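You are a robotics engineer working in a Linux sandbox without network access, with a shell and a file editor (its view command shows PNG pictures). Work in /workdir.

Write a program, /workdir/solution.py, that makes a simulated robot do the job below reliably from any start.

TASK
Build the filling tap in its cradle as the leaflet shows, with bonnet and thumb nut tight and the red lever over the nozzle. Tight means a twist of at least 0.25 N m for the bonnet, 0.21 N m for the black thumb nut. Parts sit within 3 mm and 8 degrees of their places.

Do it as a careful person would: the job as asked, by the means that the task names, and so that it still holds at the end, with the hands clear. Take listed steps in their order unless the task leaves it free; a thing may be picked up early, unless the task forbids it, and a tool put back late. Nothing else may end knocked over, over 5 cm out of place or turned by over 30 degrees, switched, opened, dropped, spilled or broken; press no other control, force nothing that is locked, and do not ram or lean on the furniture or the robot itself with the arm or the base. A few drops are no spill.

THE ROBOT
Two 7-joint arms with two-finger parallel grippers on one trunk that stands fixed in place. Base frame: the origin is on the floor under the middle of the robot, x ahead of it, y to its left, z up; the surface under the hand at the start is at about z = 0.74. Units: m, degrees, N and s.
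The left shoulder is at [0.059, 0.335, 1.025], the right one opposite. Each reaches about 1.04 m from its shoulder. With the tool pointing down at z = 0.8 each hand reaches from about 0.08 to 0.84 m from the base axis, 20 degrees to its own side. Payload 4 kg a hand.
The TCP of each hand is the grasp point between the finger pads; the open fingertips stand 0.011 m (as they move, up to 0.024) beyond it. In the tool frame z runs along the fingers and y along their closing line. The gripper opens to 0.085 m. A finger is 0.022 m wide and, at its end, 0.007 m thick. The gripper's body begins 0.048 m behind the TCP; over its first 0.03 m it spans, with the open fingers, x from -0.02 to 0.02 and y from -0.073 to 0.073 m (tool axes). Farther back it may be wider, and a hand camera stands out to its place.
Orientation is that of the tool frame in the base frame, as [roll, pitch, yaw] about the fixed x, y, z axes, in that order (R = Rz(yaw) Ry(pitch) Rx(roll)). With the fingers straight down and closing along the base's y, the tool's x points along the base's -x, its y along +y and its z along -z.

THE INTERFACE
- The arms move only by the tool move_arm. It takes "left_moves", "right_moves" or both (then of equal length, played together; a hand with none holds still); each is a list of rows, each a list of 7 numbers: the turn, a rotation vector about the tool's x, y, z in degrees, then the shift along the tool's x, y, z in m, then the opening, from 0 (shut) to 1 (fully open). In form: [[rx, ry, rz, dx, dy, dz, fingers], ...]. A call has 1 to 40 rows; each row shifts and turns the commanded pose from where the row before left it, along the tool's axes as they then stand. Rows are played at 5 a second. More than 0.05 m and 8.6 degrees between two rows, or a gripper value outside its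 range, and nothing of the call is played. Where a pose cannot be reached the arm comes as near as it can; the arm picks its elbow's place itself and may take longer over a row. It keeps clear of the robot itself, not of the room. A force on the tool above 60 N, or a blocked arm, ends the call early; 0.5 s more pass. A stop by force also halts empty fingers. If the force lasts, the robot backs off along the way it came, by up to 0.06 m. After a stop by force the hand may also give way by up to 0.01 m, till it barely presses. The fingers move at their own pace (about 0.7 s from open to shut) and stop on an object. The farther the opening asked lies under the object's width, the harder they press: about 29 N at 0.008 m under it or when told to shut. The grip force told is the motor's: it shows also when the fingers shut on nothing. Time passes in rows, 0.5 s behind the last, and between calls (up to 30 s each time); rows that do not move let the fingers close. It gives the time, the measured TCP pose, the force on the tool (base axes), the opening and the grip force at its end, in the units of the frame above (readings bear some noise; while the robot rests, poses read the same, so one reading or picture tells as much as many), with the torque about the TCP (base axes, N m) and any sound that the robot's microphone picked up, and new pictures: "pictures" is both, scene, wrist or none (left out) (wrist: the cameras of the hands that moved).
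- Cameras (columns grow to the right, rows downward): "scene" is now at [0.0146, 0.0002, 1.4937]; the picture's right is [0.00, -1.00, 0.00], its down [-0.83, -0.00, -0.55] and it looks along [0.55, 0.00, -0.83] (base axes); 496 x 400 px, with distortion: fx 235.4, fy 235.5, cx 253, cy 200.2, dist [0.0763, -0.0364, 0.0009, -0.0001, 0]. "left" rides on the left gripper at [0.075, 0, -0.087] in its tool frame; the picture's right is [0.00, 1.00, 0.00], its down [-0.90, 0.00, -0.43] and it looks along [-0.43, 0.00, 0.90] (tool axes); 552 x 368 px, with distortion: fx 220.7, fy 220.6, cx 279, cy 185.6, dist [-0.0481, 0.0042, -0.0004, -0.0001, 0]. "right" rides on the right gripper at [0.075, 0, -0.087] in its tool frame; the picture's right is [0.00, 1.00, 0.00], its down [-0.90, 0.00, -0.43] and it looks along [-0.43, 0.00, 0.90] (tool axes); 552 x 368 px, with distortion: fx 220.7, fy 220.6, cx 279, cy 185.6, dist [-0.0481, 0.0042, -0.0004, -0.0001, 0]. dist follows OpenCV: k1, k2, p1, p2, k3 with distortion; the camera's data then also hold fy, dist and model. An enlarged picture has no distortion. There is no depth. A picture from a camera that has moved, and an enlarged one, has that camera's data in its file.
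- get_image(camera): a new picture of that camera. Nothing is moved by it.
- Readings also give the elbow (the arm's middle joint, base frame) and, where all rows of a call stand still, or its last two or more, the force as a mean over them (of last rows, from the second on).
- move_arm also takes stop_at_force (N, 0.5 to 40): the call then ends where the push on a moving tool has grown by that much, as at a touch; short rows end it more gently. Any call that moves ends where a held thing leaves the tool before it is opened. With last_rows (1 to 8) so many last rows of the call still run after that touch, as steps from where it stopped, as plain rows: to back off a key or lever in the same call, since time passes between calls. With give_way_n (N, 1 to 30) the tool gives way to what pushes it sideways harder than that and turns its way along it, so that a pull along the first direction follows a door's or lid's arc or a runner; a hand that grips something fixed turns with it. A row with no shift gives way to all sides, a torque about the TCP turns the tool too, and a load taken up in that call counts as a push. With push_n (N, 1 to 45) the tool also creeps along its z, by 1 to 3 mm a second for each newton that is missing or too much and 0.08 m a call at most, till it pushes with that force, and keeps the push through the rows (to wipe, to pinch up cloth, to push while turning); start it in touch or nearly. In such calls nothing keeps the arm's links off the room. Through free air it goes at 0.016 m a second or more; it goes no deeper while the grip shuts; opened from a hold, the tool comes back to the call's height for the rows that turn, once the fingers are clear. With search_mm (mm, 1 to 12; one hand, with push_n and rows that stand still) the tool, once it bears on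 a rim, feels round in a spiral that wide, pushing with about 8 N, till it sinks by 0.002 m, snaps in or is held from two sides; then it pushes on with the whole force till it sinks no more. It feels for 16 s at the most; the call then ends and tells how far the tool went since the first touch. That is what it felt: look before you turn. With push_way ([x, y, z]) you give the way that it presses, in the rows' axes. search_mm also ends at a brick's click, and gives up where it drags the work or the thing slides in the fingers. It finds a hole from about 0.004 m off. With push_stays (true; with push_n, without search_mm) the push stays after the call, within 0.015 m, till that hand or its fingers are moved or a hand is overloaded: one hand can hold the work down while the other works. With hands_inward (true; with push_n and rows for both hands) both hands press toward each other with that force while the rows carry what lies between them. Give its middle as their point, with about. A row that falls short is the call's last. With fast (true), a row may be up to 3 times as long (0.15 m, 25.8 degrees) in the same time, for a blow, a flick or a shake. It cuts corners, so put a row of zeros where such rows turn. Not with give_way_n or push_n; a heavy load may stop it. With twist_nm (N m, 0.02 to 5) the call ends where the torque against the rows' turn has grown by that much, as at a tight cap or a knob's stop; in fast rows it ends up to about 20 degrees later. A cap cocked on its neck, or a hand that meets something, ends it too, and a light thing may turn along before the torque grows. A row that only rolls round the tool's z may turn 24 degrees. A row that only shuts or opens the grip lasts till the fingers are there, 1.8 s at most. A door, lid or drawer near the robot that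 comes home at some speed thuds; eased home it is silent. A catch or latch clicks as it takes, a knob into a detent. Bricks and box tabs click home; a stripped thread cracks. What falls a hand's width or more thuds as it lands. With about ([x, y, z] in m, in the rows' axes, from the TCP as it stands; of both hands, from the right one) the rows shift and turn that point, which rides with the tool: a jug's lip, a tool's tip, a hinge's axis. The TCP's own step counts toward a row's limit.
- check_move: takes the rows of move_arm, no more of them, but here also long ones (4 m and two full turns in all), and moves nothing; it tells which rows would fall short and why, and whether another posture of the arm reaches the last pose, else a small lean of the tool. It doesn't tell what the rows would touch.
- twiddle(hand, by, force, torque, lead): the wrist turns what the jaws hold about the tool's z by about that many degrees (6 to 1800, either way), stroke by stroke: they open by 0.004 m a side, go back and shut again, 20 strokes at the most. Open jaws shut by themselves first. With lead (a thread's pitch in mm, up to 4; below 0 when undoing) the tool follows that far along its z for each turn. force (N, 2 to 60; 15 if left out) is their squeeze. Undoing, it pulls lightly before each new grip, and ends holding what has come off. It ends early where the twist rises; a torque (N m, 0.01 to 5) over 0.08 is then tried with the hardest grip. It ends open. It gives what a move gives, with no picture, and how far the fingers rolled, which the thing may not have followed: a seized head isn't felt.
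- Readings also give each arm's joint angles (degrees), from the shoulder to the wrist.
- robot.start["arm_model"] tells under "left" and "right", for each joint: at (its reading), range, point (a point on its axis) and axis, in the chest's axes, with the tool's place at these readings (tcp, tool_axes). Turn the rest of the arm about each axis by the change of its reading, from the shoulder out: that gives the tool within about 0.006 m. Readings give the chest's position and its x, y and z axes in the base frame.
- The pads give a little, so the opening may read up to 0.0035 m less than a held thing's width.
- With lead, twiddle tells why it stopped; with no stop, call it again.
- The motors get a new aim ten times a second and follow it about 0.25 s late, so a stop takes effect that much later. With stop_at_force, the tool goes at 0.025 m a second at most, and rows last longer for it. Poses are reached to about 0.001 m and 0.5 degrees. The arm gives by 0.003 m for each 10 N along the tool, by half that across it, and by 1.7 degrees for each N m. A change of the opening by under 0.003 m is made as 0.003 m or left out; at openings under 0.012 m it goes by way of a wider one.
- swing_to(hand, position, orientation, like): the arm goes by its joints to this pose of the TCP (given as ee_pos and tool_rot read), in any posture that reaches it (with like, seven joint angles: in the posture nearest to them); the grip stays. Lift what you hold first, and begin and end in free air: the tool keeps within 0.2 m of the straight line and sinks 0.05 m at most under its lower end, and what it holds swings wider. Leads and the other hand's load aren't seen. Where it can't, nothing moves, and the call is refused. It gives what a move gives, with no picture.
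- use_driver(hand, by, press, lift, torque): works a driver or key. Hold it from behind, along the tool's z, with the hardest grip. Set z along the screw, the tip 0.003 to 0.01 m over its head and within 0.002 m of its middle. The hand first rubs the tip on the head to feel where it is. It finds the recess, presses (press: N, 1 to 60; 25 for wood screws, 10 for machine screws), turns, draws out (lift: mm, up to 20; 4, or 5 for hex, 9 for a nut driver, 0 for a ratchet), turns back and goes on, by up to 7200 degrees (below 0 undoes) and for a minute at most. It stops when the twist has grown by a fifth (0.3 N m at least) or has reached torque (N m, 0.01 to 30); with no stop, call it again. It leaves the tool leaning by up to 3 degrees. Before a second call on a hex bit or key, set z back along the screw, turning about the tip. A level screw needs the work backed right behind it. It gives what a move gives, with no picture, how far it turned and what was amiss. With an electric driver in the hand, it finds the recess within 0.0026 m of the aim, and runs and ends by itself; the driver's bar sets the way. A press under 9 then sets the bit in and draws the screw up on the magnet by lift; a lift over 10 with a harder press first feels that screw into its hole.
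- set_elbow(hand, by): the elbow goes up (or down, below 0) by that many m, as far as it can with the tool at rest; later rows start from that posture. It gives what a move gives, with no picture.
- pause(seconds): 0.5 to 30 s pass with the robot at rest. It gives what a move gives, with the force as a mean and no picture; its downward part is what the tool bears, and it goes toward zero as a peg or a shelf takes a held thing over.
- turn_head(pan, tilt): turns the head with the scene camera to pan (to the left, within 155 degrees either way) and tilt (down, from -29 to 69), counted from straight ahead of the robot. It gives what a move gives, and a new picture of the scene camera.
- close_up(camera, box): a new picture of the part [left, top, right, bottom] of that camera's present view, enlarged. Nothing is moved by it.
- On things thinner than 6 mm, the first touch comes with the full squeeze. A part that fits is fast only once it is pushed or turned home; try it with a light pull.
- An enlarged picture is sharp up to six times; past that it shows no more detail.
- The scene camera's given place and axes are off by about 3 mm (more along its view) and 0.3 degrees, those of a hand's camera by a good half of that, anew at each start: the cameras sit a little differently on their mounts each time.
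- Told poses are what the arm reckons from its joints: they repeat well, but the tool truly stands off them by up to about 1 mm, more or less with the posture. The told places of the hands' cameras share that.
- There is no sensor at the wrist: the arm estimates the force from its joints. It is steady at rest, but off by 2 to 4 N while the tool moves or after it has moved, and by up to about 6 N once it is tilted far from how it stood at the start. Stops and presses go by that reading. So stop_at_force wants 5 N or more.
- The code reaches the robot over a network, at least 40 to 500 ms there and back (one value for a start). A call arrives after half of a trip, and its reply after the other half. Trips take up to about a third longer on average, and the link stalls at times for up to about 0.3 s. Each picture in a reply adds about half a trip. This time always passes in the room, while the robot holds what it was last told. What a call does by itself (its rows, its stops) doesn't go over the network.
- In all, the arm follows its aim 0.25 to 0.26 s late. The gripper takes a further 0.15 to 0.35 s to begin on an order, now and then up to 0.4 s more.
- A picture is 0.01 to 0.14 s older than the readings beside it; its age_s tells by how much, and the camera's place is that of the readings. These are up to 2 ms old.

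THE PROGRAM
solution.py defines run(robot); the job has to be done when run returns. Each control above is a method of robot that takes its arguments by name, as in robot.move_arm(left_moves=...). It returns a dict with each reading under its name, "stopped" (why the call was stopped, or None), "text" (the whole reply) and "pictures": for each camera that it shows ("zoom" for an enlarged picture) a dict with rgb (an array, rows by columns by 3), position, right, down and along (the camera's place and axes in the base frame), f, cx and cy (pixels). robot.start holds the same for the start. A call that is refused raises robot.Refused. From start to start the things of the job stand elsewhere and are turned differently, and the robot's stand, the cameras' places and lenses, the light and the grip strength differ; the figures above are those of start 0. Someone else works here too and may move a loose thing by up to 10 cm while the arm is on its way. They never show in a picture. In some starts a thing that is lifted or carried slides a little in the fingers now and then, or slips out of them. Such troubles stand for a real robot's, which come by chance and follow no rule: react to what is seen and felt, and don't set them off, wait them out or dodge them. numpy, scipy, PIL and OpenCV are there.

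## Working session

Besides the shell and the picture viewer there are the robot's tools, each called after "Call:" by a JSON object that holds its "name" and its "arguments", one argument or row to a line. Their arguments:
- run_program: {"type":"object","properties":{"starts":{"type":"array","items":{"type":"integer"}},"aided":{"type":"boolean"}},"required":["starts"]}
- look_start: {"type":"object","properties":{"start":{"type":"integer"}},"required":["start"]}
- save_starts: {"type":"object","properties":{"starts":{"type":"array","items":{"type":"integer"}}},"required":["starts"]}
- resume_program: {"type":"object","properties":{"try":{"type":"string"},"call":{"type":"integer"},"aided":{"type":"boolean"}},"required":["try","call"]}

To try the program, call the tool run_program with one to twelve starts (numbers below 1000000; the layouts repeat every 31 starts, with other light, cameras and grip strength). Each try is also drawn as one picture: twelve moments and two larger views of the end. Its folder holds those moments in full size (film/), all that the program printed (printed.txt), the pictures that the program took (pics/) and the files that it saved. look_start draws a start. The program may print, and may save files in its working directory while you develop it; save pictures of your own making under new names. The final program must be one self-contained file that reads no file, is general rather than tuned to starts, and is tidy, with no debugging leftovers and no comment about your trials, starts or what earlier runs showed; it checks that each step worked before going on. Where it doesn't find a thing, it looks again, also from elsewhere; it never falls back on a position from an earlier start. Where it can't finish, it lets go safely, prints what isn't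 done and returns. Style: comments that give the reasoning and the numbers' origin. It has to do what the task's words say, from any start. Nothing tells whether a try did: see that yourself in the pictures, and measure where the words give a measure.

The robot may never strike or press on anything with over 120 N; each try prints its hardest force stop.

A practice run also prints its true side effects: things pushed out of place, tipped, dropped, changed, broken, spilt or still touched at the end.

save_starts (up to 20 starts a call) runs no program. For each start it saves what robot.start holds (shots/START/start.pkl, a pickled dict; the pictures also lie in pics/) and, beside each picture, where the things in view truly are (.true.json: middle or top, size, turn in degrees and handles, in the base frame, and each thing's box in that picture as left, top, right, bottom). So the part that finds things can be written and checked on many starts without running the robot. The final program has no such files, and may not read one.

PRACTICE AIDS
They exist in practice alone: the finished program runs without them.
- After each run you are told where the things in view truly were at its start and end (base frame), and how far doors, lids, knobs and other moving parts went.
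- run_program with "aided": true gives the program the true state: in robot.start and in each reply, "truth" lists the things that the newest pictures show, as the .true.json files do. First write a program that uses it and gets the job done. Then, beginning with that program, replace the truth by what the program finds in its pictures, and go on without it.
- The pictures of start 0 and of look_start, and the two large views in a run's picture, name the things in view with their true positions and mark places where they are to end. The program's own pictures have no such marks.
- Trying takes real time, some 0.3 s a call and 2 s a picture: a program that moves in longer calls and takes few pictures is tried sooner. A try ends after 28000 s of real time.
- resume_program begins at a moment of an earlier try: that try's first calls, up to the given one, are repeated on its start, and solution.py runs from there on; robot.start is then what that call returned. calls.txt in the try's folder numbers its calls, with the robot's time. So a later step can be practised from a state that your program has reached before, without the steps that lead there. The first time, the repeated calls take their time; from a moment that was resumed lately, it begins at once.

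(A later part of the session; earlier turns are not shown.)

```bash
cd /workdir && sed -n 371,730p src/5_job.py
```

```text
        """A place where a part can wait upright; a seat needs an empty rack for that."""
        drop, solids = part.stance.drop, self.solids(but=part)
        if part not in self.seats:
            return Place(self.site, raised(self.free_spots(part, part.where[:3, 3]), drop), 20, solids)
        others = union(self.bodies(self.parts, but=part) + [placed(BOWL, self.site)])
        rack = max((self.site @ pose(*slot) for slot in SLOTS), key=lambda rack: others(raised(rack, 5)[None, :3, 3]))
        return Place(rack, raised(part.upright.rest, drop) @ part.ways, 20, solids, SLOT)

    # Taking and placing

    def plan_carry(self, part, place):
        """The arm and its pose to take a part so that it can be brought to this place."""
        lifted = part.points(raised(part.where, np.arange(2., 40, 2)))
        if any(body(lifted).min() < 0 for body in self.bodies(self.loose(), but=part)):
            raise Blocked("it lies under something else")
        stance, around = part.stance, self.solids(but=part)
        if self.floor(part.where[None, :3, 3], part) < RACK:
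            around.append(placed(RESTS, self.site))
        takes = part.where @ stance.turns[:, None, None] @ stance.grips
        leaves = place.frame @ place.goals[:, None] @ stance.grips
        # If it lies on the tap, that is its ground, so the fingers' last 5 mm need not be clear.
        last = 5 * (part.where[2, 3] - stance.rest[2, 3] > self.site[2, 3] + 25)
        arm, (take, *_) = self.plan([(raised(takes, last), around), (leaves, place.solids), (raised(takes, 25), []),
                                     (raised(leaves, place.rise), [])], stance.width + SPARE_GAP)
        return self.use(arm), raised(take, -last)

    def fetch(self, part, place_for):
        """Picks a part up. Gives the arm, and the place for it as things stand by then."""
        try:
            arm, take = self.plan_carry(part, place_for(part))
            roll = arm.roll(take)
        except Blocked:     # a close look may yet tell otherwise
            arm, roll = self.use(self.nearest(part.where[:3, 3])), 0
        self.inspect(part, arm, roll)
        place = place_for(part)
        arm, take = self.plan_carry(part, place)
        try:
            self.reach_down(arm, take, part.stance.width + SPARE_GAP)
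            self.grasp(arm, part.stance.width)
        except Trouble:
            part.doubt()
            raise
        # The closing pads centre the part and square it up; along them it stays where it lay.
        arm.load, arm.held = part, inv(take) @ part.where
        arm.held[[0, 2], 3] = (inv(arm.pose) @ part.where)[[0, 2], 3]
        part.lose()
        return arm, place

    def reach_down(self, arm, goal, gap):
        self.go_over(arm, goal, gap)
        if arm.feel(goal) > 4:      # the fingers may meet the ground up to 2.5 mm early
            raise Trouble("the fingers met something on their way down")

    @staticmethod
    def grasp(arm, width):
        arm.set_fingers(0)
        if not width - GIVE < arm.gap < width + 2:
            found = arm.gap
            arm.set_fingers(max(found, width) + SPARE_GAP)
            raise Trouble(f"the fingers closed to {found:.0f} mm, not to {width:.0f} mm")

    def check_hold(self, arm):
        """Measures how the part sits in the fingers: it may have slid or swung between the pads."""
        part = arm.load
        guess = arm.pose @ arm.held
        view = arm.look(part.points(guess), 10)
        view.screens = view.screens[:1]     # the part does not hide itself
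        where, score = refit([view], part.shape, guess, (2.5, 1.2, 1, 0, 0, 0), (7, 1.5, 7, 2, 15, 2), .7,
                             arm.pose @ pose(z=fingertip(part.stance.width) - 4))
        if score < CLUTTER:
            raise Trouble("it cannot be made out in the fingers")
        arm.held = inv(arm.pose) @ (find_bore([view], where) if part.stance is self.stem.upright else where)

    def approach(self, arm, place):
        """The hand's poses with its load just over the way in, and at the goal."""
        hands = place.frame @ place.goals @ inv(arm.held)
        return self.plan([(raised(hands, place.rise), []), (hands, place.solids)], arm.gap + 5, [arm])[1]

    def sight(self, arm, landmark, frame, *spreads):
        """The frame as a look at a landmark in it shows it, and the score. A spread is a shift and a turn."""
        view = arm.look(carry(frame, landmark.points), 5, self.bodies(self.parts, but=self.stem))
        return best(fit([view], landmark, frame, (shift, shift, 0, turn, 0, 0)) for shift, turn in spreads)

    def sight_tap(self, arm):
        """The frame that the next part has to be centred on."""
        casting, score = self.sight(arm, CASTING, self.casting, (3, 1.5), (15, 5))
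        if score < FOUND:
            self.follow_board(arm)
            raise Trouble("the casting was not where it was seen before")
        self.casting = casting
        if norm(casting[:2, 3] - self.site[:2, 3]) > 3:     # more than its play: the board has been nudged
            self.site = casting
        if self.bonnet.built:       # the lever's weight draws the stem 1.5 mm aside, all that a hole can catch
            stem, score = self.sight(arm, STEM_END, casting, (3, 0))
            if score > SEEN:
                return stem
        return casting

    def bring(self, arm, place):
        """Takes the load to just over its way in, and gives the hand's pose at the goal. The load
        and its place are measured from one pose of the hand, so that the errors of arm and camera cancel."""
        hand = self.overhead(arm, self.approach(arm, place)[0])
        if place.landmark:
            marks = carry(place.frame, place.landmark.points)

            def shown(at):
                rays = View.rays(marks, (at @ arm.mount)[:3, 3])
                return min((union(arm.screens(at))(rays) > 0).all(1).mean(), .75)

            # The hand stands aside till three quarters of the landmark show past its load.
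            asides = carry(pose(yaw=yaw_of(hand)), np.array([(-25, 0, 0), (-45, 0, 0), (-15, 32, 0), (-60, 0, 0)]))
            hand = max((arm.within_reach(pose(*aside) @ hand) for aside in asides), key=shown)
        self.go_over(arm, hand)
        self.check_hold(arm)
        if place.landmark is CASTING:
            place.frame = self.sight_tap(arm)
        elif place.landmark:
            frame, score = self.sight(arm, place.landmark, place.frame, (3, 1.5))
            place.frame = frame if score > SEEN else place.frame
        above, down = self.approach(arm, place)
        self.go_over(arm, above)
        arm.feel(above)
        return down

    def insert(self, arm, place):
        """Lowers the held part into the tap. Where it catches, a steady push with a wiggle slides it over
        a chamfer. Where that fails, it is measured afresh; only then does the hand feel round for the hole,
        since that drags the board if the part is in already. It may slide some 5 mm in the fingers on its
        way, so a firm stop that much short of the goal counts, and a little more on later tries."""
        for short, feel_round in (5.5, {}), (6.5, {"search_mm": 2}), (8, {"search_mm": 3}):
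            down = self.bring(arm, place)
            if arm.feel(down) < 1.2:
                return
            wiggle = [[*turn * arm.pose[2, :3], 0, 0, 0] for turn in (0, 0, 0, 2, 2, -2, -2, -2, -2, 2, 2, 0)]
            for rows, options in (wiggle, {}), (wiggle, {}), ([STILL] * 3, feel_round):
                arm.push(rows, 10, **options)
                arm.ease(10)
                drift = arm.pose[:2, 3] - down[:2, 3]
                if norm(drift) > 4.5:       # it has slid off beside the way in
                    break
                if arm.feel(pose(*drift) @ down) < short:
                    return
        raise Trouble("it does not go in")

    def set_aside(self, part):
        """Stands a part up where there is room round it."""
        arm, place = self.fetch(part, self.place_aside)
        down = self.bring(arm, place)
        arm.feel(raised(down, -3))      # far enough for it to touch down, whatever the errors
        arm.release(12)
        part.where, part.stance = raised(down @ arm.held, -part.stance.drop), part.upright

    def make_room(self, part):
        """Sets a part aside or, if it is hemmed in, the nearest of its neighbours that can be taken."""
        others = [other for other in self.loose() if other is not part and other.where is not None]
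        others.sort(key=lambda other: norm(other.points(other.where) - part.where[:3, 3], axis=1).min())
        for other in [part] + others[:3]:
            racked = other in self.seats and other.stance is other.upright
            if other.where is not None and not racked:
                try:
                    return self.set_aside(other)
                except Blocked:
                    self.recover()
        raise Blocked("no hand can get at it")

    def over_bowl(self, point):
        """What was lost there may well be in the tap; a look at that will tell."""
        return point is not None and bool(norm(point[:2] - self.casting[:2, 3]) < 20)

    def take_for_tap(self, part):
        for _ in range(4):
            self.survey([part])
            if part.where is None:
                part.built = self.over_bowl(part.last)
                raise Trouble("it is not to be seen")
            if part.stance is part.upright:
                with suppress(Blocked):
                    return self.fetch(part, self.place_in_tap)
            self.make_room(part)
        raise Blocked("no hand can get at it")

    def put_in(self, part):
        arm, place = self.take_for_tap(part)
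        self.insert(arm, place)
        arm.release(5)      # no more, to leave the gasket's inner finger clear of the stem
        part.built = True

    def put_down(self, arm):
        """Lowers the load onto a free spot just as it hangs, to be taken afresh."""
        hangs = arm.pose @ arm.held
        hands = (self.site @ self.free_spots(arm.load, hangs[:3, 3])
                 @ inv(pose(*hangs[:3, 3], yaw_of(hangs))) @ arm.pose)
        hand = hands[arm.strain(raised(hands, 60)).argmin()]
        self.go_over(arm, hand)
        arm.feel(raised(hand, -self.height(arm, hand) - 3))
        arm.release(12)

    def recover(self):
        """Frees the hand after a trouble."""
        arm = self.active
        if arm and arm.load:
            part = arm.load
            if not arm.has_lost_load():
                with suppress(Trouble):
                    self.put_down(arm)
            part.last, arm.load = (arm.pose @ arm.held)[:3, 3], None
            part.built = self.over_bowl(part.last)
        if arm and arm.opening == 0:
            arm.set_fingers(arm.gap + SPARE_GAP)

    # Work on the tap

    def look_at_tap(self, part):
        """The pose of a part in the tap, in the casting's frame."""
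        arm, home = self.active, self.casting @ part.home
        now = arm.roll(arm.pose)
        if part in self.seats:      # it shows best from across the bowl
            across = wrap(bearing(self.casting[:3, 3] - home[:3, 3]) - arm.outward(home[:3, 3]))
            rolls = sorted((across - 45, across + 45), key=lambda roll: abs(roll - now))
        else:
            rolls = now - np.copysign([0, 100], now)
        views = self.two_looks(arm, part, part.points(home), rolls, 60)
        turn = 30 if part.lead and part.upright.period else part.upright.play      # a hexagon may stand any way
        part.where, score = refit(views, part.shape, home, (2, 2, 1, turn, 2, 2), (5, 5, 12, turn, 12, 12), 1.5)
        coloured = np.mean([view.coloured(part.shape, part.where) for view in views])
        sunk = part.shape.colour in GREY and part.where[2, 3] < home[2, 3] - 4      # onto the steel below its place
        if score < part.sure or coloured < .2 or sunk:
            part.built = False
            part.lose()
            raise Trouble("it is not in the tap")
        return inv(self.casting) @ part.where

    def press(self, part, level, high_side):
        """Presses a part with the fingertips, one of them on its high side. True if it goes down to the level."""
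        spins = high_side + grid((90, 270), (-25, 0, 25)).sum(1) if part.straddle else (90, 270)
        # A seat is pressed a little inward of its middle, to miss the ledge beside its slot.
        hands = self.casting @ grips((.75 * part.home[0, 3], 0, level + part.top), part.straddle, spins)
        arm, (hand,) = self.plan([(hands, self.round_tap())], part.straddle, [self.active])
        self.go_over(arm, hand, part.straddle)
        arm.feel(hand)
        arm.push([STILL] * 8, 14)
        down = arm.pose[2, 3] < hand[2, 3] + 1
        arm.move(raised(arm.pose, 30), step=10)     # leaving it may pass for a loss and stop this: no matter
        return down

    def settle(self, part):
        """Makes sure that a part which was let go lies down and level, or on its thread's start."""
        level = part.home[2, 3] + (part.drop if part.lead else 0)
        felt_down = 0
        for _ in range(4):
            sits = self.look_at_tap(part)
            if sits[2, 3] < level + 2 and tilt_of(sits) < part.lean or felt_down == 2:
                return
            felt_down += self.press(part, level, bearing(-sits[:3, 2]))
        raise Trouble("it does not go down")

    def screw(self, part):
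        """Turns a part clockwise till it is tight: by half turns till a rising twist ends one, and then
        by short steps, since the hand backs off after such a stop. The torque reading has an offset of
        its own, so the twist is taken as the torque that goes when the fingers open."""
        arm, width = self.active, part.upright.width
        # Under 68 mm, the joints of the open fingers would sweep the stop pin.
        tips = np.r_[part.where[:2, 3], self.casting[2, 3] + max(part.home[2, 3] + part.top - 9.5, 68)]
        outward, heading = arm.outward(tips), yaw_of(part.where) + 30
        short_steps = over_mark = 0
        for stroke in range(int(2 * part.drop / part.lead) + 20):
            roll = 120 - (120 + outward - heading) % 60      # as far back as the wrist likes, on two flats
            start = arm.within_reach(grips(tips, width, [outward + roll], [0])[0])
            if stroke:
                arm.move(start)
            else:
                self.reach_down(arm, start, width + 12)
            self.grasp(arm, width)
            if short_steps:
                short_steps -= 1
                arm.play(rolling(part.pace, 2.5) + [STILL])
            else:
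                arm.push(rolling(180, part.pace), 6, twist_nm=.33)      # a lower limit is within the noise
                short_steps = 3 if arm.stopped else 0
                arm.ease(6)
            loaded, heading = arm.twist, yaw_of(arm.pose)
            arm.set_fingers(width + 12)
            # The twist reads up to 0.1 N m off. A weak grip slips on the nut's knurl before it has that
            # margin, so three readings over the mark count too.
            twist = loaded - arm.twist
            over_mark += twist > part.tight
            if twist > part.tight + .1 or over_mark == 3:
                break
        else:
            raise Trouble("it turns on and on without getting tight")
        if self.look_at_tap(part)[2, 3] > part.home[2, 3] + 2.5:
            raise Trouble("it is stiff before it is down")

    def line_up(self, hands, width):
        """Turns the stem by closing the fingers on its square, or on the lever, in one of these poses."""
        arm, (hand,) = self.plan([(self.casting @ hands, self.round_tap())], width + 16)
        self.reach_down(self.use(arm), hand, width + 16)
        self.grasp(arm, width)
        arm.set_fingers(width + 16)

    def fit_part(self, part):
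        if not part.built:
            if part is self.lever:      # the bonnet may have turned the stem a little
                aims = self.stem.home @ pose(yaw=yaw_of(part.home)) @ self.stem.ways
                self.line_up(aims[:, None] @ self.stem.upright.grips, self.stem.upright.width)
            self.put_in(part)
        if part.lead:       # turning needs an upright hand, so the arm with the shorter way does it
            self.use(self.nearest(self.casting[:3, 3]))
        self.settle(part)
        if part.lead:
            self.screw(part)

    def set_lever(self):
        """Tightening the nut drives the lever against its stop, and the stem 8 degrees further by the play
        of its square. Both are turned back till the lever is 2 degrees past the nozzle's line: that leaves
        the stem within 8 degrees of its place, and the middle of the lever within 3 mm."""
        self.line_up(pose(z=self.lever.home[2, 3], yaw=2.3) @ grips((80, 0, 1.5), 16.2, (0, 180)), 16.2)
        if abs(yaw_of(self.look_at_tap(self.lever))) > 5:
            raise Trouble("it is not over the nozzle")

    def persist(self, name, step, *arguments):
        """Tries a step till it works."""
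        for _ in range(TRIES):
            try:
                return step(*arguments)
            except (Trouble, self.robot.Refused) as trouble:
                print(f"The {name}: {trouble}.")
                self.recover()
        raise Trouble(f"the {name} is not as it should be")

    def work(self):
        for arm in self.arms:
            arm.swing(self.parked(arm))
        self.site = self.find_board()
        for arm in self.arms:
            self.persist(f"{arm.side} hand's sighting of the casting", self.calibrate, arm)
        self.persist("search for the parts", self.survey, self.parts)
        for part in self.parts:
            self.persist(part.name, self.fit_part, part)
        self.persist(self.lever.name, self.set_lever)


def run(robot):
    job = Job(robot)
    try:
        job.work()
        print("The tap is built.")
    except (Trouble, robot.Refused) as trouble:
        missing = ", ".join(part.name for part in job.parts if not part.built) or "none"
        print(f"The tap is not finished: {trouble}. Parts that are not in it: {missing}.")
    with suppress(Trouble, robot.Refused):
        job.recover()
        job.use(None)
```

```bash
cd /workdir && cat dev/spy.py && cat dev/drop.py && cat dev/lg.sh && for s in 39 43; do echo == $s; grep -n "DROP\|TROUBLE\|STEP" runs/035_start$s/dev_log.txt | cut -c1-170 | head -60; done
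```

```text
import pickle, time, traceback, os
from PIL import Image, ImageDraw
np.set_printoptions(precision=2,suppress=True,linewidth=220)
class D: pass
D.f=None;D.truth={};D.calls=0;D.clock=0;D.job=None;D.depth=0;D.looks=[];D.n=0;D.t0=time.time();D.last=None;D.states={};D.tag=''
STATE=None;STOP=None;ENTRY=None
def log(*a):
    if D.f is None: D.f=open('dev_log.txt','w')
    print('%4d %6.1f %5.0f'%(D.calls,D.clock,time.time()-D.t0),' '*D.depth,*a,file=D.f,flush=True)
def six(w):
    if w is None: return None
    e=Rotation.from_matrix(w[:3,:3]).as_euler('ZYX',degrees=True);return np.r_[w[:3,3],e]
def rel(w): return None if w is None else six(w if D.job.site is None else inv(D.job.site)@w)
class Spy:
    def __init__(s,r): s.r=r;s.note(r.start)
    def note(s,rep):
        D.clock=rep.get('clock',D.clock);k=0;D.last=rep
        for t in rep.get('truth',[]) or []:
            n=t['name']
            if n=='seat ring': n+=str(k);k+=1
            D.truth[n]=dict(t,at=D.calls)
    def __getattr__(s,n):
        a=getattr(s.r,n)
        if not callable(a) or n=='Refused': return a
        def f(**k):
            rep=a(**k);D.calls+=1;s.note(rep)
            t=rep['text'];extra=t.split('clock')[0].strip()[:260].replace('\n',' ')
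            snd=[l for l in t.split('\n') if 'sound' in l.lower() or 'heard' in l.lower()]
            if n!='close_up':
                side=k.get('hand') or ('left' if 'left_moves' in k else 'right');A=[x for x in D.job.arms if x.side==side][0]
                ro,pi,ya=rep[side+'_tool_rot'];P=pose(*1000*np.array(rep[side+'_ee_pos']),ya,pi,ro)
                if D.job.casting is not None: P=inv(D.job.casting)@pose(*A.error)@P
                log('.',n,side[0],len(k.get(side+'_moves',[])),{x:k[x] for x in k if x in('stop_at_force','push_n','twist_nm','search_mm','by','torque')},
                    'tcp',P[:3,3],'h %.1f lean %.1f'%(yaw_of(P),180-tilt_of(P)),'gap %.1f'%(1000*rep[side+'_finger_gap']),'F',np.array(rep[side+'_force']),'Mz %.2f'%rep[side+'_moment'][2],
                    'J',np.array(rep[side+'_joint angles']).round().astype(int),'STOP '+str(rep['stopped'])[:110].replace('stopped in ','').replace('the force on the tool','F').replace('the commanded pose is now the measured one','') if rep['stopped'] else '',extra if not rep['stopped'] else '',*snd)
            return rep
        return f
def truths(*names):
    c=D.truth.get('valve casting')
    if not c: return
    C=pose(*1000*np.array(c['centre'][:2]),750,c['yaw'])@pose(x=-16.5)
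    for n,t in D.truth.items():
        if 'yaw' in t and t['at']>=D.calls-3 and any(x in n for x in names):
            log('  TRUE',n,(inv(C)@[*1000*np.array(t['centre']),1])[:3],'yaw',wrap(t['yaw']-c['yaw']),'tilt',t['tilt'],'z',1000*np.array(t['foot_top_z'])-750,'cast',c['yaw'])
def snapshot(j):
    return dict(site=j.site,err=j.scene_error,active=j.active and j.active.side,casting=j.casting,parts=[(p.where,p.built,p.stance is p.fallen) for p in j.parts],
        arms=[dict(error=a.error,camera_error=a.camera_error,held=a.held,opening=a.opening,load=a.load and j.parts.index(a.load),pose=a.pose,gap=a.gap) for a in j.arms],
        lens=j.lens and {k:v for k,v in j.lens.items() if k!='rgb'})
def restore(j,s):
    j.site=s['site'];j.scene_error=s['err'];j.lens=dict(s['lens'],rgb=np.zeros((400,496,3)))
    j.active={a.side:a for a in j.arms}.get(s['active'])
    j.casting=s['casting']
    for p,(w,b,f) in zip(j.parts,s['parts']): p.where,p.built,p.stance=w,b,p.fallen if f else p.upright
    for a,d in zip(j.arms,s['arms']):
        a.pose=a.aim=pose(*d['error'])@a.pose;a.error,a.camera_error,a.held,a.opening=d['error'],d['camera_error'],d['held'],d['opening'];a.load=None if d['load'] is None else j.parts[d['load']]
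def shape_name(sh):
    for p in D.job.parts:
        if p.shape is sh: return p.name
    return {id(CASTING):'CASTING',id(BALL):'BALL',id(SLOT):'SLOT',id(BOARD_EDGE):'BOARD'}.get(id(sh),'other')
def overlay(v,sh,w,txt):
    im=Image.fromarray(v.rgb.astype(np.uint8));d=ImageDraw.Draw(im);e=v.outline(sh,w)
    if len(e):
        for p,s in zip(v.pixels(carry(w,e[:,:3])),v.agreement(e,w[None],1.5)[0]): d.ellipse([p[0]-.7,p[1]-.7,p[0]+.7,p[1]+.7],fill=(0,255,255) if s>.3 else (255,0,255))
    d.text((3,15),txt,fill=(255,255,0));return im
_fit=fit
def fit(views,shape,guess,spread,frame=None):
    w,s=_fit(views,shape,guess,spread,frame)
    if D.tag!='search':
        D.n+=1;n=shape_name(shape);log('fit#%d'%D.n,n,'%.2f'%s,rel(w),'spread',spread,'pics',[v.index for v in views])
        for k,v in enumerate(views): overlay(v,shape,w,'%s %s %.2f'%(D.tag,n,s)).save('f%03d_%d_%s.jpg'%(D.n,k,D.tag),quality=80)
    return w,s
_init=View.__init__
def init(self,picture,*a,**k):
    _init(self,picture,*a,**k);self.index=len(D.looks)
    D.looks.append(dict(pic=dict(picture,rgb=cv2.imencode('.png',picture['rgb'])[1]),state=snapshot(D.job),tag=D.tag,call=D.calls,truth=D.last.get('truth')))
View.__init__=init
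def trace(cls,name):
    fn=cls.__dict__.get(name)
    if fn is None: return
    static=isinstance(fn,staticmethod);fn=fn.__func__ if static else fn
    def show(x):
        if isinstance(x,Part): return x.name
        if isinstance(x,Arm): return x.side
        if isinstance(x,np.ndarray): return str(rel(x)) if x.shape==(4,4) else '%s'%(x if x.size<7 else x.shape,)
        if isinstance(x,(list,tuple)): return '['+', '.join(show(y) for y in x[:5])+']'
        return '%.2f'%x if isinstance(x,float) else str(x)[:30]
    def g(*a,**k):
        args=a if static else a[1:]
        if name in('fit_part','screw','insert','set_lever','settle'):
            D.states[D.calls]=(name,show(args),snapshot(D.job));pickle.dump(D.states,open('states.pkl','wb'))
            if STOP and name=='fit_part' and D.job.parts.index(args[0])>=STOP: raise SystemExit
        lost=[p for p in D.job.loose() if p.where is None];t0=time.process_time()
        if name not in('plan','search','survey'): log('>',name,show([x for x in args if not callable(x) and not isinstance(x,Place)]))
        D.depth+=1;old,D.tag=D.tag,name
        try: r=fn(*a,**k)
        except Trouble as e: D.depth-=1;D.tag=old;log('TROUBLE',name,e);raise
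        D.depth-=1;D.tag=old
        if r is not None and name!='fetch': log('<',name,six(r) if name=='look_at_tap' else show([r[0],r[1][:2],time.process_time()-t0] if name=='plan' else r))
        if name=='search' and lost: log('  found %.0fs'%(time.process_time()-t0),*['%s %s%s;'%(p.name.split()[-1],None if p.where is None else rel(p.where)[:4].round().astype(int),' FALLEN'*(p.stance is p.fallen)) for p in lost])
        if name=='calibrate': log('  casting',six(D.job.casting),'camera',args[0].camera_error,'error',args[0].error,'scene',D.job.scene_error)
        if name=='check_hold': log('  held',six(args[0].held))
        if name in('look_at_tap','inspect','check_hold'):
            p=args[0].load if name=='check_hold' else args[0];truths(p.name.split()[-1] if 'seat' not in p.name else 'seat',*(['ball'] if name=='look_at_tap' else []),*(['red lever'] if p.lead else []))
        return r
    setattr(cls,name,staticmethod(g) if static else g)
for n in 'search_tap follow_board find_board calibrate search survey inspect fetch bring check_hold insert look_at_tap screw line_up fit_part plan set_lever press set_aside put_down make_room settle'.split(): trace(Job,n)
_jinit=Job.__init__
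def jinit(self,robot):
    D.job=self;_jinit(self,robot)
Job.__init__=jinit
_run=run
def run(robot):
    R=Spy(robot)
    try:
        if STATE is None: _run(R)
        else:
            import base64
            st,mounts,call=pickle.loads(base64.b64decode(STATE));D.calls=call
            rep=robot.start
            if 'arm_model' not in rep: rep['arm_model']=mounts['model']
            rep.setdefault('pictures',{})
            for s in('left','right'): rep['pictures'][s]=dict(mounts[s]['lens'],rgb=np.zeros((368,552,3)))
            j=Job(R)
            for a in j.arms: a.mount=mounts[a.side]['mount']
            restore(j,st);ENTRY(j)
    except SystemExit: pass
    except Exception:
        log(traceback.format_exc());print(traceback.format_exc()[-500:])
    j=D.job
    mounts={a.side:dict(mount=a.mount,lens={k:v for k,v in a.lens.items() if k!='rgb'}) for a in j.arms};mounts['model']=robot.start.get('arm_model')
    D.states[D.calls]=('end','',snapshot(j));D.states['mounts']=mounts;pickle.dump(D.states,open('states.pkl','wb'))
    pickle.dump(D.looks,open('looks.pkl','wb'));log('END');print('calls',D.calls,'sim',D.clock,'real %.0f'%(time.time()-D.t0),'built',sum(p.built for p in j.parts))

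# practice only: drops parts over the tap
_insert=Job.insert
def insert(self,arm,place):
    if not hasattr(D,'rng'):
        D.rng=np.random.default_rng(int(abs(self.site[0,3])*1000)%100000+SEED);D.done=set()
    part=arm.load
    if part.name not in D.done:
        D.done.add(part.name)
        if D.rng.random()<CHANCE.get(part.name,0):
            hand=self.approach(arm,place)[0]
            off=carry(pose(yaw=yaw_of(hand)),np.array([[-D.rng.uniform(5,45),D.rng.uniform(-15,15),0]]))[0]
            self.go_over(arm,pose(*off)@hand)
            log('DROP',part.name,rel(arm.pose@arm.held))
            arm.set_fingers(arm.gap+6);arm.set_fingers(0)
    return _insert(self,arm,place)
Job.insert=insert
SEED=0
CHANCE={'yellow packing':.7,'brown collar':.7,'washer':.8,'black thumb nut':.8,'red gasket':.25,'bonnet':.2,'red lever':.25}
#!/bin/bash
# lg.sh run_dir from_call to_call [width]
awk -v a=$2 -v b=$3 '$1+0>=a && $1+0<=b && $2 ~ /^[0-9.]+$/' /workdir/runs/$1/dev_log.txt | sed -E "s/^ *([0-9]+) +[0-9.]+ +[0-9]+ +/\1 /; s/ +/ /g; s/\. move_arm //; s/\{\} //; s/\{'stop_at_force': 10.0\}/feel/; s/ spread \([^)]*\)//; s/ pics \[[^]]*\]//; s/ J \[[^]]*\]//; s/\((left|right) hand\): //; s/\[ /[/g; s/ \]/]/g" | cut -c1-${4:-170}
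== 39
40:  30   71.0   132    TROUBLE plan no hand can get at it
50:  35   98.9   151    TROUBLE plan no hand can get at it
51:  35   98.9   151   TROUBLE fetch no hand can get at it
87:  52  140.6   195    TROUBLE plan no hand can get at it
98:  59  152.8   205    TROUBLE plan no hand can get at it
99:  59  152.8   205   TROUBLE fetch no hand can get at it
283: 150  321.4   424   DROP red gasket [ -9.25 -35.47 124.66 -29.67   0.1    0.2 ]
286: 152  324.2   427  TROUBLE fit_part it slipped out of the fingers
527: 317  707.1  1251   DROP brown collar [ 15.41 -11.9  123.2   14.43  -0.24  -0.14]
530: 319  710.0  1254  TROUBLE fit_part it slipped out of the fingers
539: 324  717.1  1259    TROUBLE look_at_tap it is not in the tap
540: 324  717.1  1259   TROUBLE settle it is not in the tap
541: 324  717.1  1259  TROUBLE fit_part it is not in the tap
615: 371  798.2  1346   DROP red lever [-30.41  -9.4  122.1    1.93   0.1    0.  ]
618: 373  801.2  1350  TROUBLE fit_part it slipped out of the fingers
687: 412  866.6  1434    TROUBLE inspect it is not where it was seen before
688: 412  866.6  1434   TROUBLE fetch it is not where it was seen before
689: 412  866.6  1434  TROUBLE fit_part it is not where it was seen before
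709: 425  890.6  1477   DROP washer [ 19.36 -25.48 122.7   29.33   0.1   -0.2 ]
712: 427  893.6  1481  TROUBLE fit_part it slipped out of the fingers
727: 436  911.3  1508    TROUBLE plan no hand can get at it
728: 436  911.3  1508   TROUBLE fetch no hand can get at it
732: 436  911.3  1515      TROUBLE plan no hand can get at it
741: 442  933.0  1538      TROUBLE plan no hand can get at it
742: 442  933.0  1538     TROUBLE fetch no hand can get at it
743: 442  933.0  1538    TROUBLE set_aside no hand can get at it
773: 458  969.4  1597    TROUBLE plan no hand can get at it
788: 470 1007.2  1654   TROUBLE fetch the fingers closed to 0 mm, not to 22 mm
789: 470 1007.2  1654  TROUBLE fit_part the fingers closed to 0 mm, not to 22 mm
810: 485 1053.3  1726   TROUBLE fetch the fingers closed to 0 mm, not to 22 mm
811: 485 1053.3  1726  TROUBLE fit_part the fingers closed to 0 mm, not to 22 mm
818: 489 1063.1  1739    TROUBLE plan no hand can get at it
825: 494 1075.5  1755    TROUBLE plan no hand can get at it
826: 494 1075.5  1755   TROUBLE fetch no hand can get at it
830: 494 1075.5  1761      TROUBLE plan no hand can get at it
837: 499 1093.6  1782      TROUBLE plan no hand can get at it
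838: 499 1093.6  1782     TROUBLE fetch no hand can get at it
839: 499 1093.6  1782    TROUBLE set_aside no hand can get at it
869: 515 1130.9  1839    TROUBLE plan no hand can get at it
877: 521 1144.3  1853    TROUBLE plan no hand can get at it
878: 521 1144.3  1853   TROUBLE fetch no hand can get at it
882: 521 1144.3  1859      TROUBLE plan no hand can get at it
889: 526 1162.6  1877      TROUBLE plan no hand can get at it
890: 526 1162.6  1877     TROUBLE fetch no hand can get at it
891: 526 1162.6  1877    TROUBLE set_aside no hand can get at it
921: 542 1199.7  1932    TROUBLE plan no hand can get at it
929: 548 1212.8  1949    TROUBLE plan no hand can get at it
930: 548 1212.8  1949   TROUBLE fetch no hand can get at it
934: 548 1212.8  1954      TROUBLE plan no hand can get at it
941: 553 1229.8  1973      TROUBLE plan no hand can get at it
942: 553 1229.8  1973     TROUBLE fetch no hand can get at it
943: 553 1229.8  1973    TROUBLE set_aside no hand can get at it
973: 569 1266.0  2028    TROUBLE plan no hand can get at it
981: 575 1279.1  2046    TROUBLE plan no hand can get at it
982: 575 1279.1  2046   TROUBLE fetch no hand can get at it
986: 575 1279.1  2051      TROUBLE plan no hand can get at it
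993: 580 1296.5  2071      TROUBLE plan no hand can get at it
994: 580 1296.5  2071     TROUBLE fetch no hand can get at it
995: 580 1296.5  2071    TROUBLE set_aside no hand can get at it
1024: 596 1332.8  2123  TROUBLE fit_part no hand can get at it
== 43
183: 104  266.2   347   DROP red gasket [ -3.37  -8.4  125.33 -29.98  -0.3   -0.1 ]
186: 106  269.6   351  TROUBLE fit_part it slipped out of the fingers
241: 140  353.8   476  TROUBLE fit_part it slipped out of the fingers
355: 225  623.1  1066   DROP yellow packing [ 20.97 -35.97 122.7   30.22  -0.1   -0.  ]
358: 227  626.9  1069  TROUBLE fit_part it slipped out of the fingers
423: 262  699.7  1158   DROP brown collar [ 34.04 -32.32 122.6   44.42  -0.07  -0.12]
426: 264  703.2  1161  TROUBLE fit_part it slipped out of the fingers
446: 276  729.8  1182   TROUBLE fetch the fingers closed to 0 mm, not to 26 mm
447: 276  729.8  1182  TROUBLE fit_part the fingers closed to 0 mm, not to 26 mm
558: 336  844.3  1304    TROUBLE inspect it is not where it was seen before
559: 336  844.3  1304   TROUBLE fetch it is not where it was seen before
560: 336  844.3  1304  TROUBLE fit_part it is not where it was seen before
577: 347  870.1  1325   TROUBLE fetch the fingers closed to 0 mm, not to 22 mm
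578: 347  870.1  1325  TROUBLE fit_part the fingers closed to 0 mm, not to 22 mm
639: 383  941.8  1425   DROP black thumb nut [  8.95 -15.14 122.9  -15.28  -0.21  -0.21]
642: 385  945.4  1432  TROUBLE fit_part it slipped out of the fingers
651: 390  953.4  1439    TROUBLE look_at_tap it is not in the tap
652: 390  953.4  1439   TROUBLE settle it is not in the tap
653: 390  953.4  1439  TROUBLE fit_part it is not in the tap
689: 412  997.2  1488      TROUBLE inspect it is not where it was seen before
690: 412  997.2  1488     TROUBLE fetch it is not where it was seen before
691: 412  997.2  1488    TROUBLE set_aside it is not where it was seen before
692: 412  997.2  1488   TROUBLE make_room it is not where it was seen before
693: 412  997.2  1488  TROUBLE fit_part it is not where it was seen before
725: 434 1041.1  1537      TROUBLE inspect it is not where it was seen before
726: 434 1041.1  1537     TROUBLE fetch it is not where it was seen before
727: 434 1041.1  1537    TROUBLE set_aside it is not where it was seen before
728: 434 1041.1  1537   TROUBLE make_room it is not where it was seen before
729: 434 1041.1  1537  TROUBLE fit_part it is not where it was seen before
749: 450 1079.4  1578      TROUBLE plan no hand can get at it
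756: 455 1088.2  1587      TROUBLE plan no hand can get at it
757: 455 1088.2  1587     TROUBLE fetch no hand can get at it
758: 455 1088.2  1587    TROUBLE set_aside no hand can get at it
759: 455 1088.2  1587   TROUBLE make_room no hand can get at it
760: 455 1088.2  1587  TROUBLE fit_part no hand can get at it
765: 455 1088.2  1587      TROUBLE plan no hand can get at it
772: 460 1097.6  1596      TROUBLE plan no hand can get at it
773: 460 1097.6  1596     TROUBLE fetch no hand can get at it
774: 460 1097.6  1596    TROUBLE set_aside no hand can get at it
775: 460 1097.6  1596   TROUBLE make_room no hand can get at it
776: 460 1097.6  1596  TROUBLE fit_part no hand can get at it
781: 460 1097.6  1596      TROUBLE plan no hand can get at it
788: 465 1107.0  1605      TROUBLE plan no hand can get at it
789: 465 1107.0  1605     TROUBLE fetch no hand can get at it
790: 465 1107.0  1605    TROUBLE set_aside no hand can get at it
791: 465 1107.0  1605   TROUBLE make_room no hand can get at it
792: 465 1107.0  1605  TROUBLE fit_part no hand can get at it
797: 465 1107.0  1605      TROUBLE plan no hand can get at it
804: 470 1116.3  1613      TROUBLE plan no hand can get at it
805: 470 1116.3  1613     TROUBLE fetch no hand can get at it
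806: 470 1116.3  1613    TROUBLE set_aside no hand can get at it
807: 470 1116.3  1613   TROUBLE make_room no hand can get at it
808: 470 1116.3  1613  TROUBLE fit_part no hand can get at it
```

```bash
cd /workdir && dev/lg.sh 035_start43 330 372 210; echo; dev/lg.sh 035_start39 406 425 210
```

```text
331 r 11 tcp [49.69 -106.85 147.03] h 135.3 lean 0.3 gap 30.0 F [-1.6 -1.3 -0.1] Mz 0.02 
332 fit#129 washer 0.22 [37.41 -99.01 8. -0. 0. 0.]
332 fit#130 washer 0.22 [37.41 -99.01 8. -0. 0. 0.]
332 fit#131 washer 0.31 [37.51 -99.11 1.52 -0.75 4.36 -9.72]
332 > follow_board [right]
333 r 11 tcp [386.67 -269.34 279.93] h 75.2 lean 0.0 gap 30.0 F [-1.2 -0.8 -0.6] Mz 0.03 
333 > find_board []
334 . turn_head r 0 tcp [385.77 -268.94 280.23] h 75.3 lean 0.1 gap 30.0 F [-1.6 -1.1 -0.5] Mz 0.03 
336 fit#132 BOARD 0.77 [27.66 -21.82 0. -180. 0. 0.]
336 fit#133 CASTING 0.04 [22.81 -20.23 0. -180. 0. 0.]
336 fit#134 CASTING 0.42 [0.24 0.47 0. 0. 0. 0.]
336 < find_board [0.24 0.47 0. 0. 0. 0.]
336 TROUBLE inspect it is not where it was seen before
336 TROUBLE fetch it is not where it was seen before
336 TROUBLE fit_part it is not where it was seen before
336 > fit_part [washer]
337 r 11 tcp [46.41 -109.27 190.33] h 119.7 lean 0.2 gap 84.8 F [-2. -2. -0.9] Mz 0.04 
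338 found 0s washer [39 -117 0 0];
338 > fetch [washer]
338 < plan [right, [[38.66 -117.06 21.95 75. 0. 180.], [0.22 -0.06 120.15 119.67 0. -180.]], 0.42]
338 > inspect [washer, right, -45.54]
339 r 5 tcp [52.1 -124.44 146.93] h 150.3 lean 0.1 gap 29.7 F [-0.4 -1.3 -0.9] Mz 0.03 
341 r 11 tcp [35.34 -131.74 147.63] h 75.0 lean 0.2 gap 29.7 F [-1.2 -0.1 -1.3] Mz 0.08 
342 fit#135 washer 0.38 [37.88 -117.41 0. -0. 0. 0.]
342 fit#136 washer 0.38 [37.93 -117.22 0. -0. 0. 0.]
342 fit#137 washer 0.50 [38.37 -115.47 6.47 -0.77 -3.61 12.02]
343 < plan [right, [[37.17 -119.21 29.67 74.58 -2.54 179.59], [-0.38 0.99 121.7 119.67 10. 180.]], 0.38]
344 r 2 tcp [37.96 -118.93 147.73] h 75.1 lean 2.5 gap 29.7 F [-1.5 -1. -1.4] Mz 0.15 
345 r 25 feel tcp [38.56 -119.02 30.13] h 75.1 lean 2.5 gap 29.0 F [-0.4 -0.1 0.8] Mz 0.11 
346 r 2 tcp [38.37 -119.22 31.83] h 74.6 lean 2.5 gap 0.0 F [-3.2 0.4 3.6] Mz 0.07 STOP row 1 F passed its limit at 60 N (the readings are from after the 
347 r 2 tcp [38.26 -119.12 30.73] h 74.6 lean 2.5 gap 30.0 F [-2.4 0.4 -0.1] Mz 0.07 
347 TROUBLE fetch the fingers closed to 0 mm, not to 22 mm
347 TROUBLE fit_part the fingers closed to 0 mm, not to 22 mm
347 > fit_part [washer]
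348 r 9 tcp [38.37 -119.42 147.03] h 74.6 lean 2.5 gap 30.0 F [-0.9 -1.6 1.2] Mz 0.15 
349 r 8 tcp [46.62 -127.77 189.13] h 121.0 lean 0.2 gap 85.1 F [-0.3 -1. -1.6] Mz 0.03 
350 found 0s washer [49 -118 0 0];
350 > fetch [washer]
350 < plan [right, [[48.94 -118.27 21.95 120. 0. -180.], [0.22 -0.06 120.15 119.67 0. -180.]], 0.12]
350 > inspect [washer, right, 0.41]
351 r 11 tcp [38.52 -128.22 146.33] h 45.1 lean 0.3 gap 29.7 F [0.1 -0.7 0.9] Mz 0.12 
353 r 11 tcp [57.24 -130.81 147.23] h 120.3 lean 0.1 gap 29.7 F [-1.3 -0.4 -0.4] Mz 0.07 
354 fit#138 washer 0.59 [49.07 -118.6 0. -0. 0. 0.]
354 fit#139 washer 0.59 [49.06 -118.58 0. -0. 0. 0.]
354 fit#140 washer 0.67 [49.27 -118.9 0.8 0.55 -3.7 -8.41]
355 fit#141 black thumb nut 0.66 [147.86 -27.98 0. -0. 0. 0.]
355 < plan [right, [[49.06 -118.58 21.95 120. 0. -180.], [0.22 -0.06 120.15 119.67 0. -180.]], 0.13]
356 r 2 tcp [48.86 -118.06 147.03] h 120.3 lean 0.1 gap 29.7 F [-1.6 -1. 0.3] Mz -0.02 
357 r 27 feel tcp [49.16 -118.06 24.03] h 120.3 lean 0.1 gap 29.7 F [-1.3 -1.3 3.5] Mz 0.05 
358 r 2 tcp [49.06 -118.06 24.03] h 120.2 lean 0.1 gap 29.7 F [-0.9 -0.8 -0.2] Mz 0.05 
359 r 2 tcp [49.06 -118.06 24.53] h 120.2 lean 0.1 gap 21.5 F [-0.2 -0.2 0.] Mz 0.04 
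359 > insert [right]
359 > bring [right]
359 < plan [right, [[0.01 0.31 134.53 119.67 0. -180.], [0.01 0.31 122.73 119.67 0. -180.]], 0.00]
360 r 10 tcp [49.96 -118.25 147.03] h 120.2 lean 0.2 gap 21.5 F [-1.2 -0.6 -0.8] Mz 0.09 
361 r 4 tcp [11.98 -21.28 146.93] h 120.3 lean 0.2 gap 21.5 F [-2. -3.3 0.7] Mz 0.04 
361 > check_hold [right]
362 fit#142 washer 0.49 [12.52 -22.96 121.69 0.02 -0.01 -0.22]
362 fit#143 washer 0.51 [13.77 -25.12 118.22 -1.73 -4.05 -5.79]
362 held [-1.47 -0.35 25.24 120. 0. -180.]
363 fit#144 CASTING 0.77 [0.16 0.13 0. -0.39 0. 0.]
363 fit#145 CASTING 0.77 [0.16 0.13 0. -0.39 0. 0.]
364 fit#146 other 0.58 [1.39 -0.2 0. -0.39 0. 0.]
364 < plan [right, [[0.97 1.26 135.24 119.61 0. 180.], [0.97 1.26 123.44 119.61 0. 180.]], 0.00]
365 r 2 tcp [0.4 1.26 148.33] h 119.8 lean 0.1 gap 21.5 F [-1.1 -2.2 -0.1] Mz 0.14 
366 r 4 feel tcp [1.3 1.57 135.33] h 119.8 lean 0.1 gap 21.5 F [-2.3 -2.6 -1.6] Mz 0.12 
366 < bring [0.97 1.26 123.44 119.61 0. 180.]
367 r 4 feel tcp [0.41 0.66 123.43] h 119.8 lean 0.1 gap 21.5 F [-0.8 -0.6 0.] Mz 0.04 
368 r 2 tcp [0.61 0.96 123.53] h 120.2 lean 0.2 gap 26.4 F [0.2 -1.8 0.9] Mz -0.01 
368 > settle [washer]
368 > look_at_tap [washer]
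369 r 3 tcp [0.5 1.16 146.93] h 120.2 lean 0.2 gap 26.4 F [-1.3 -1.2 -0.4] Mz 0.00 
370 r 2 tcp [7.31 -13.39 147.13] h 120.2 lean 0.2 gap 60.4 F [-0.9 -1.2 0.6] Mz 0.08 
372 r 14 tcp [-14.55 -4.85 147.23] h 20.3 lean 0.0 gap 60.4 F [-0.7 -2.7 -0.1] Mz 0.14 

407 r 11 tcp [45.65 -110.37 147.43] h 135.7 lean 0.1 gap 30.0 F [0.9 1.7 0.4] Mz 0.05 
408 fit#163 washer 0.22 [37.98 -98.36 8. 0. 0. 0.]
408 fit#164 washer 0.22 [37.98 -98.36 8. 0. 0. 0.]
408 fit#165 washer 0.26 [37.75 -98.91 3.71 -0.6 4.1 -8.32]
408 > follow_board [right]
409 r 11 tcp [387.97 -267.78 280.63] h 75.5 lean 0.1 gap 30.0 F [1.6 0.7 0.9] Mz 0.06 
409 > find_board []
410 . turn_head r 0 tcp [387.77 -267.68 280.53] h 75.6 lean 0.1 gap 30.0 F [1.6 0.7 0.6] Mz 0.07 
412 fit#166 BOARD 0.68 [30.24 -19.53 0. 179.99 0. 0.]
412 fit#167 CASTING 0.02 [26.63 -20.91 0. 179.99 0. 0.]
412 fit#168 CASTING 0.46 [0.06 -0.34 0. -0.01 0. 0.]
412 < find_board [0.06 -0.34 0. -0.01 0. 0.]
412 TROUBLE inspect it is not where it was seen before
412 TROUBLE fetch it is not where it was seen before
412 TROUBLE fit_part it is not where it was seen before
412 > fit_part [washer]
413 r 11 tcp [42.39 -113.31 190.23] h 120.6 lean 0.1 gap 85.3 F [1.1 0.5 1.3] Mz -0.07 
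414 found 0s washer [38 -122 0 0];
414 > fetch [washer]
414 < plan [right, [[37.78 -122.03 21.95 90. 0. 180.], [0.32 0.04 120.15 119.48 0. 180.]], 0.11]
414 > inspect [washer, right, -31.09]
415 r 7 tcp [53.23 -125.69 147.13] h 165.8 lean 0.1 gap 29.6 F [1.4 -0.1 0.5] Mz -0.17 
417 r 11 tcp [39.05 -136.55 147.33] h 90.7 lean 0.2 gap 29.6 F [0.9 -0.4 -1.1] Mz -0.10 
418 fit#169 washer 0.70 [38.36 -121.75 0. 0. 0. 0.]
418 fit#170 washer 0.70 [38.36 -121.75 0. 0. 0. 0.]
418 fit#171 washer 0.71 [38.53 -121.9 0.04 0.25 -3.52 -4.05]
419 < plan [right, [[38.36 -121.75 21.95 90. 0. 180.], [0.32 0.04 120.15 119.48 0. 180.]], 0.10]
420 r 2 tcp [39.29 -121.84 147.33] h 90.7 lean 0.2 gap 29.6 F [2.8 -0.5 -0.6] Mz -0.19 
421 r 27 feel tcp [39.49 -121.84 24.13] h 90.8 lean 0.1 gap 29.6 F [0.1 -0.6 7.1] Mz 0.04 
422 r 2 tcp [39.49 -122.04 24.13] h 90.7 lean 0.2 gap 29.6 F [2. -0.3 2.5] Mz 0.01 
423 r 2 tcp [38.88 -121.55 24.83] h 90.7 lean 0.2 gap 21.2 F [1.2 -1.1 0.5] Mz 0.05 
423 < plan [right, [[0.33 0.03 134.83 119.48 0. 180.], [0.33 0.03 123.03 119.48 0. 180.]], 0.00]
424 r 10 tcp [38.89 -121.95 148.03] h 90.7 lean 0.2 gap 21.2 F [0.4 -0.1 0.4] Mz 0.05 
425 r 5 tcp [19.28 -25.27 147.53] h 119.9 lean 0.2 gap 21.2 F [0.2 -0.3 0.9] Mz -0.07 
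425 DROP washer [19.36 -25.48 122.7 29.33 0.1 -0.2]
```

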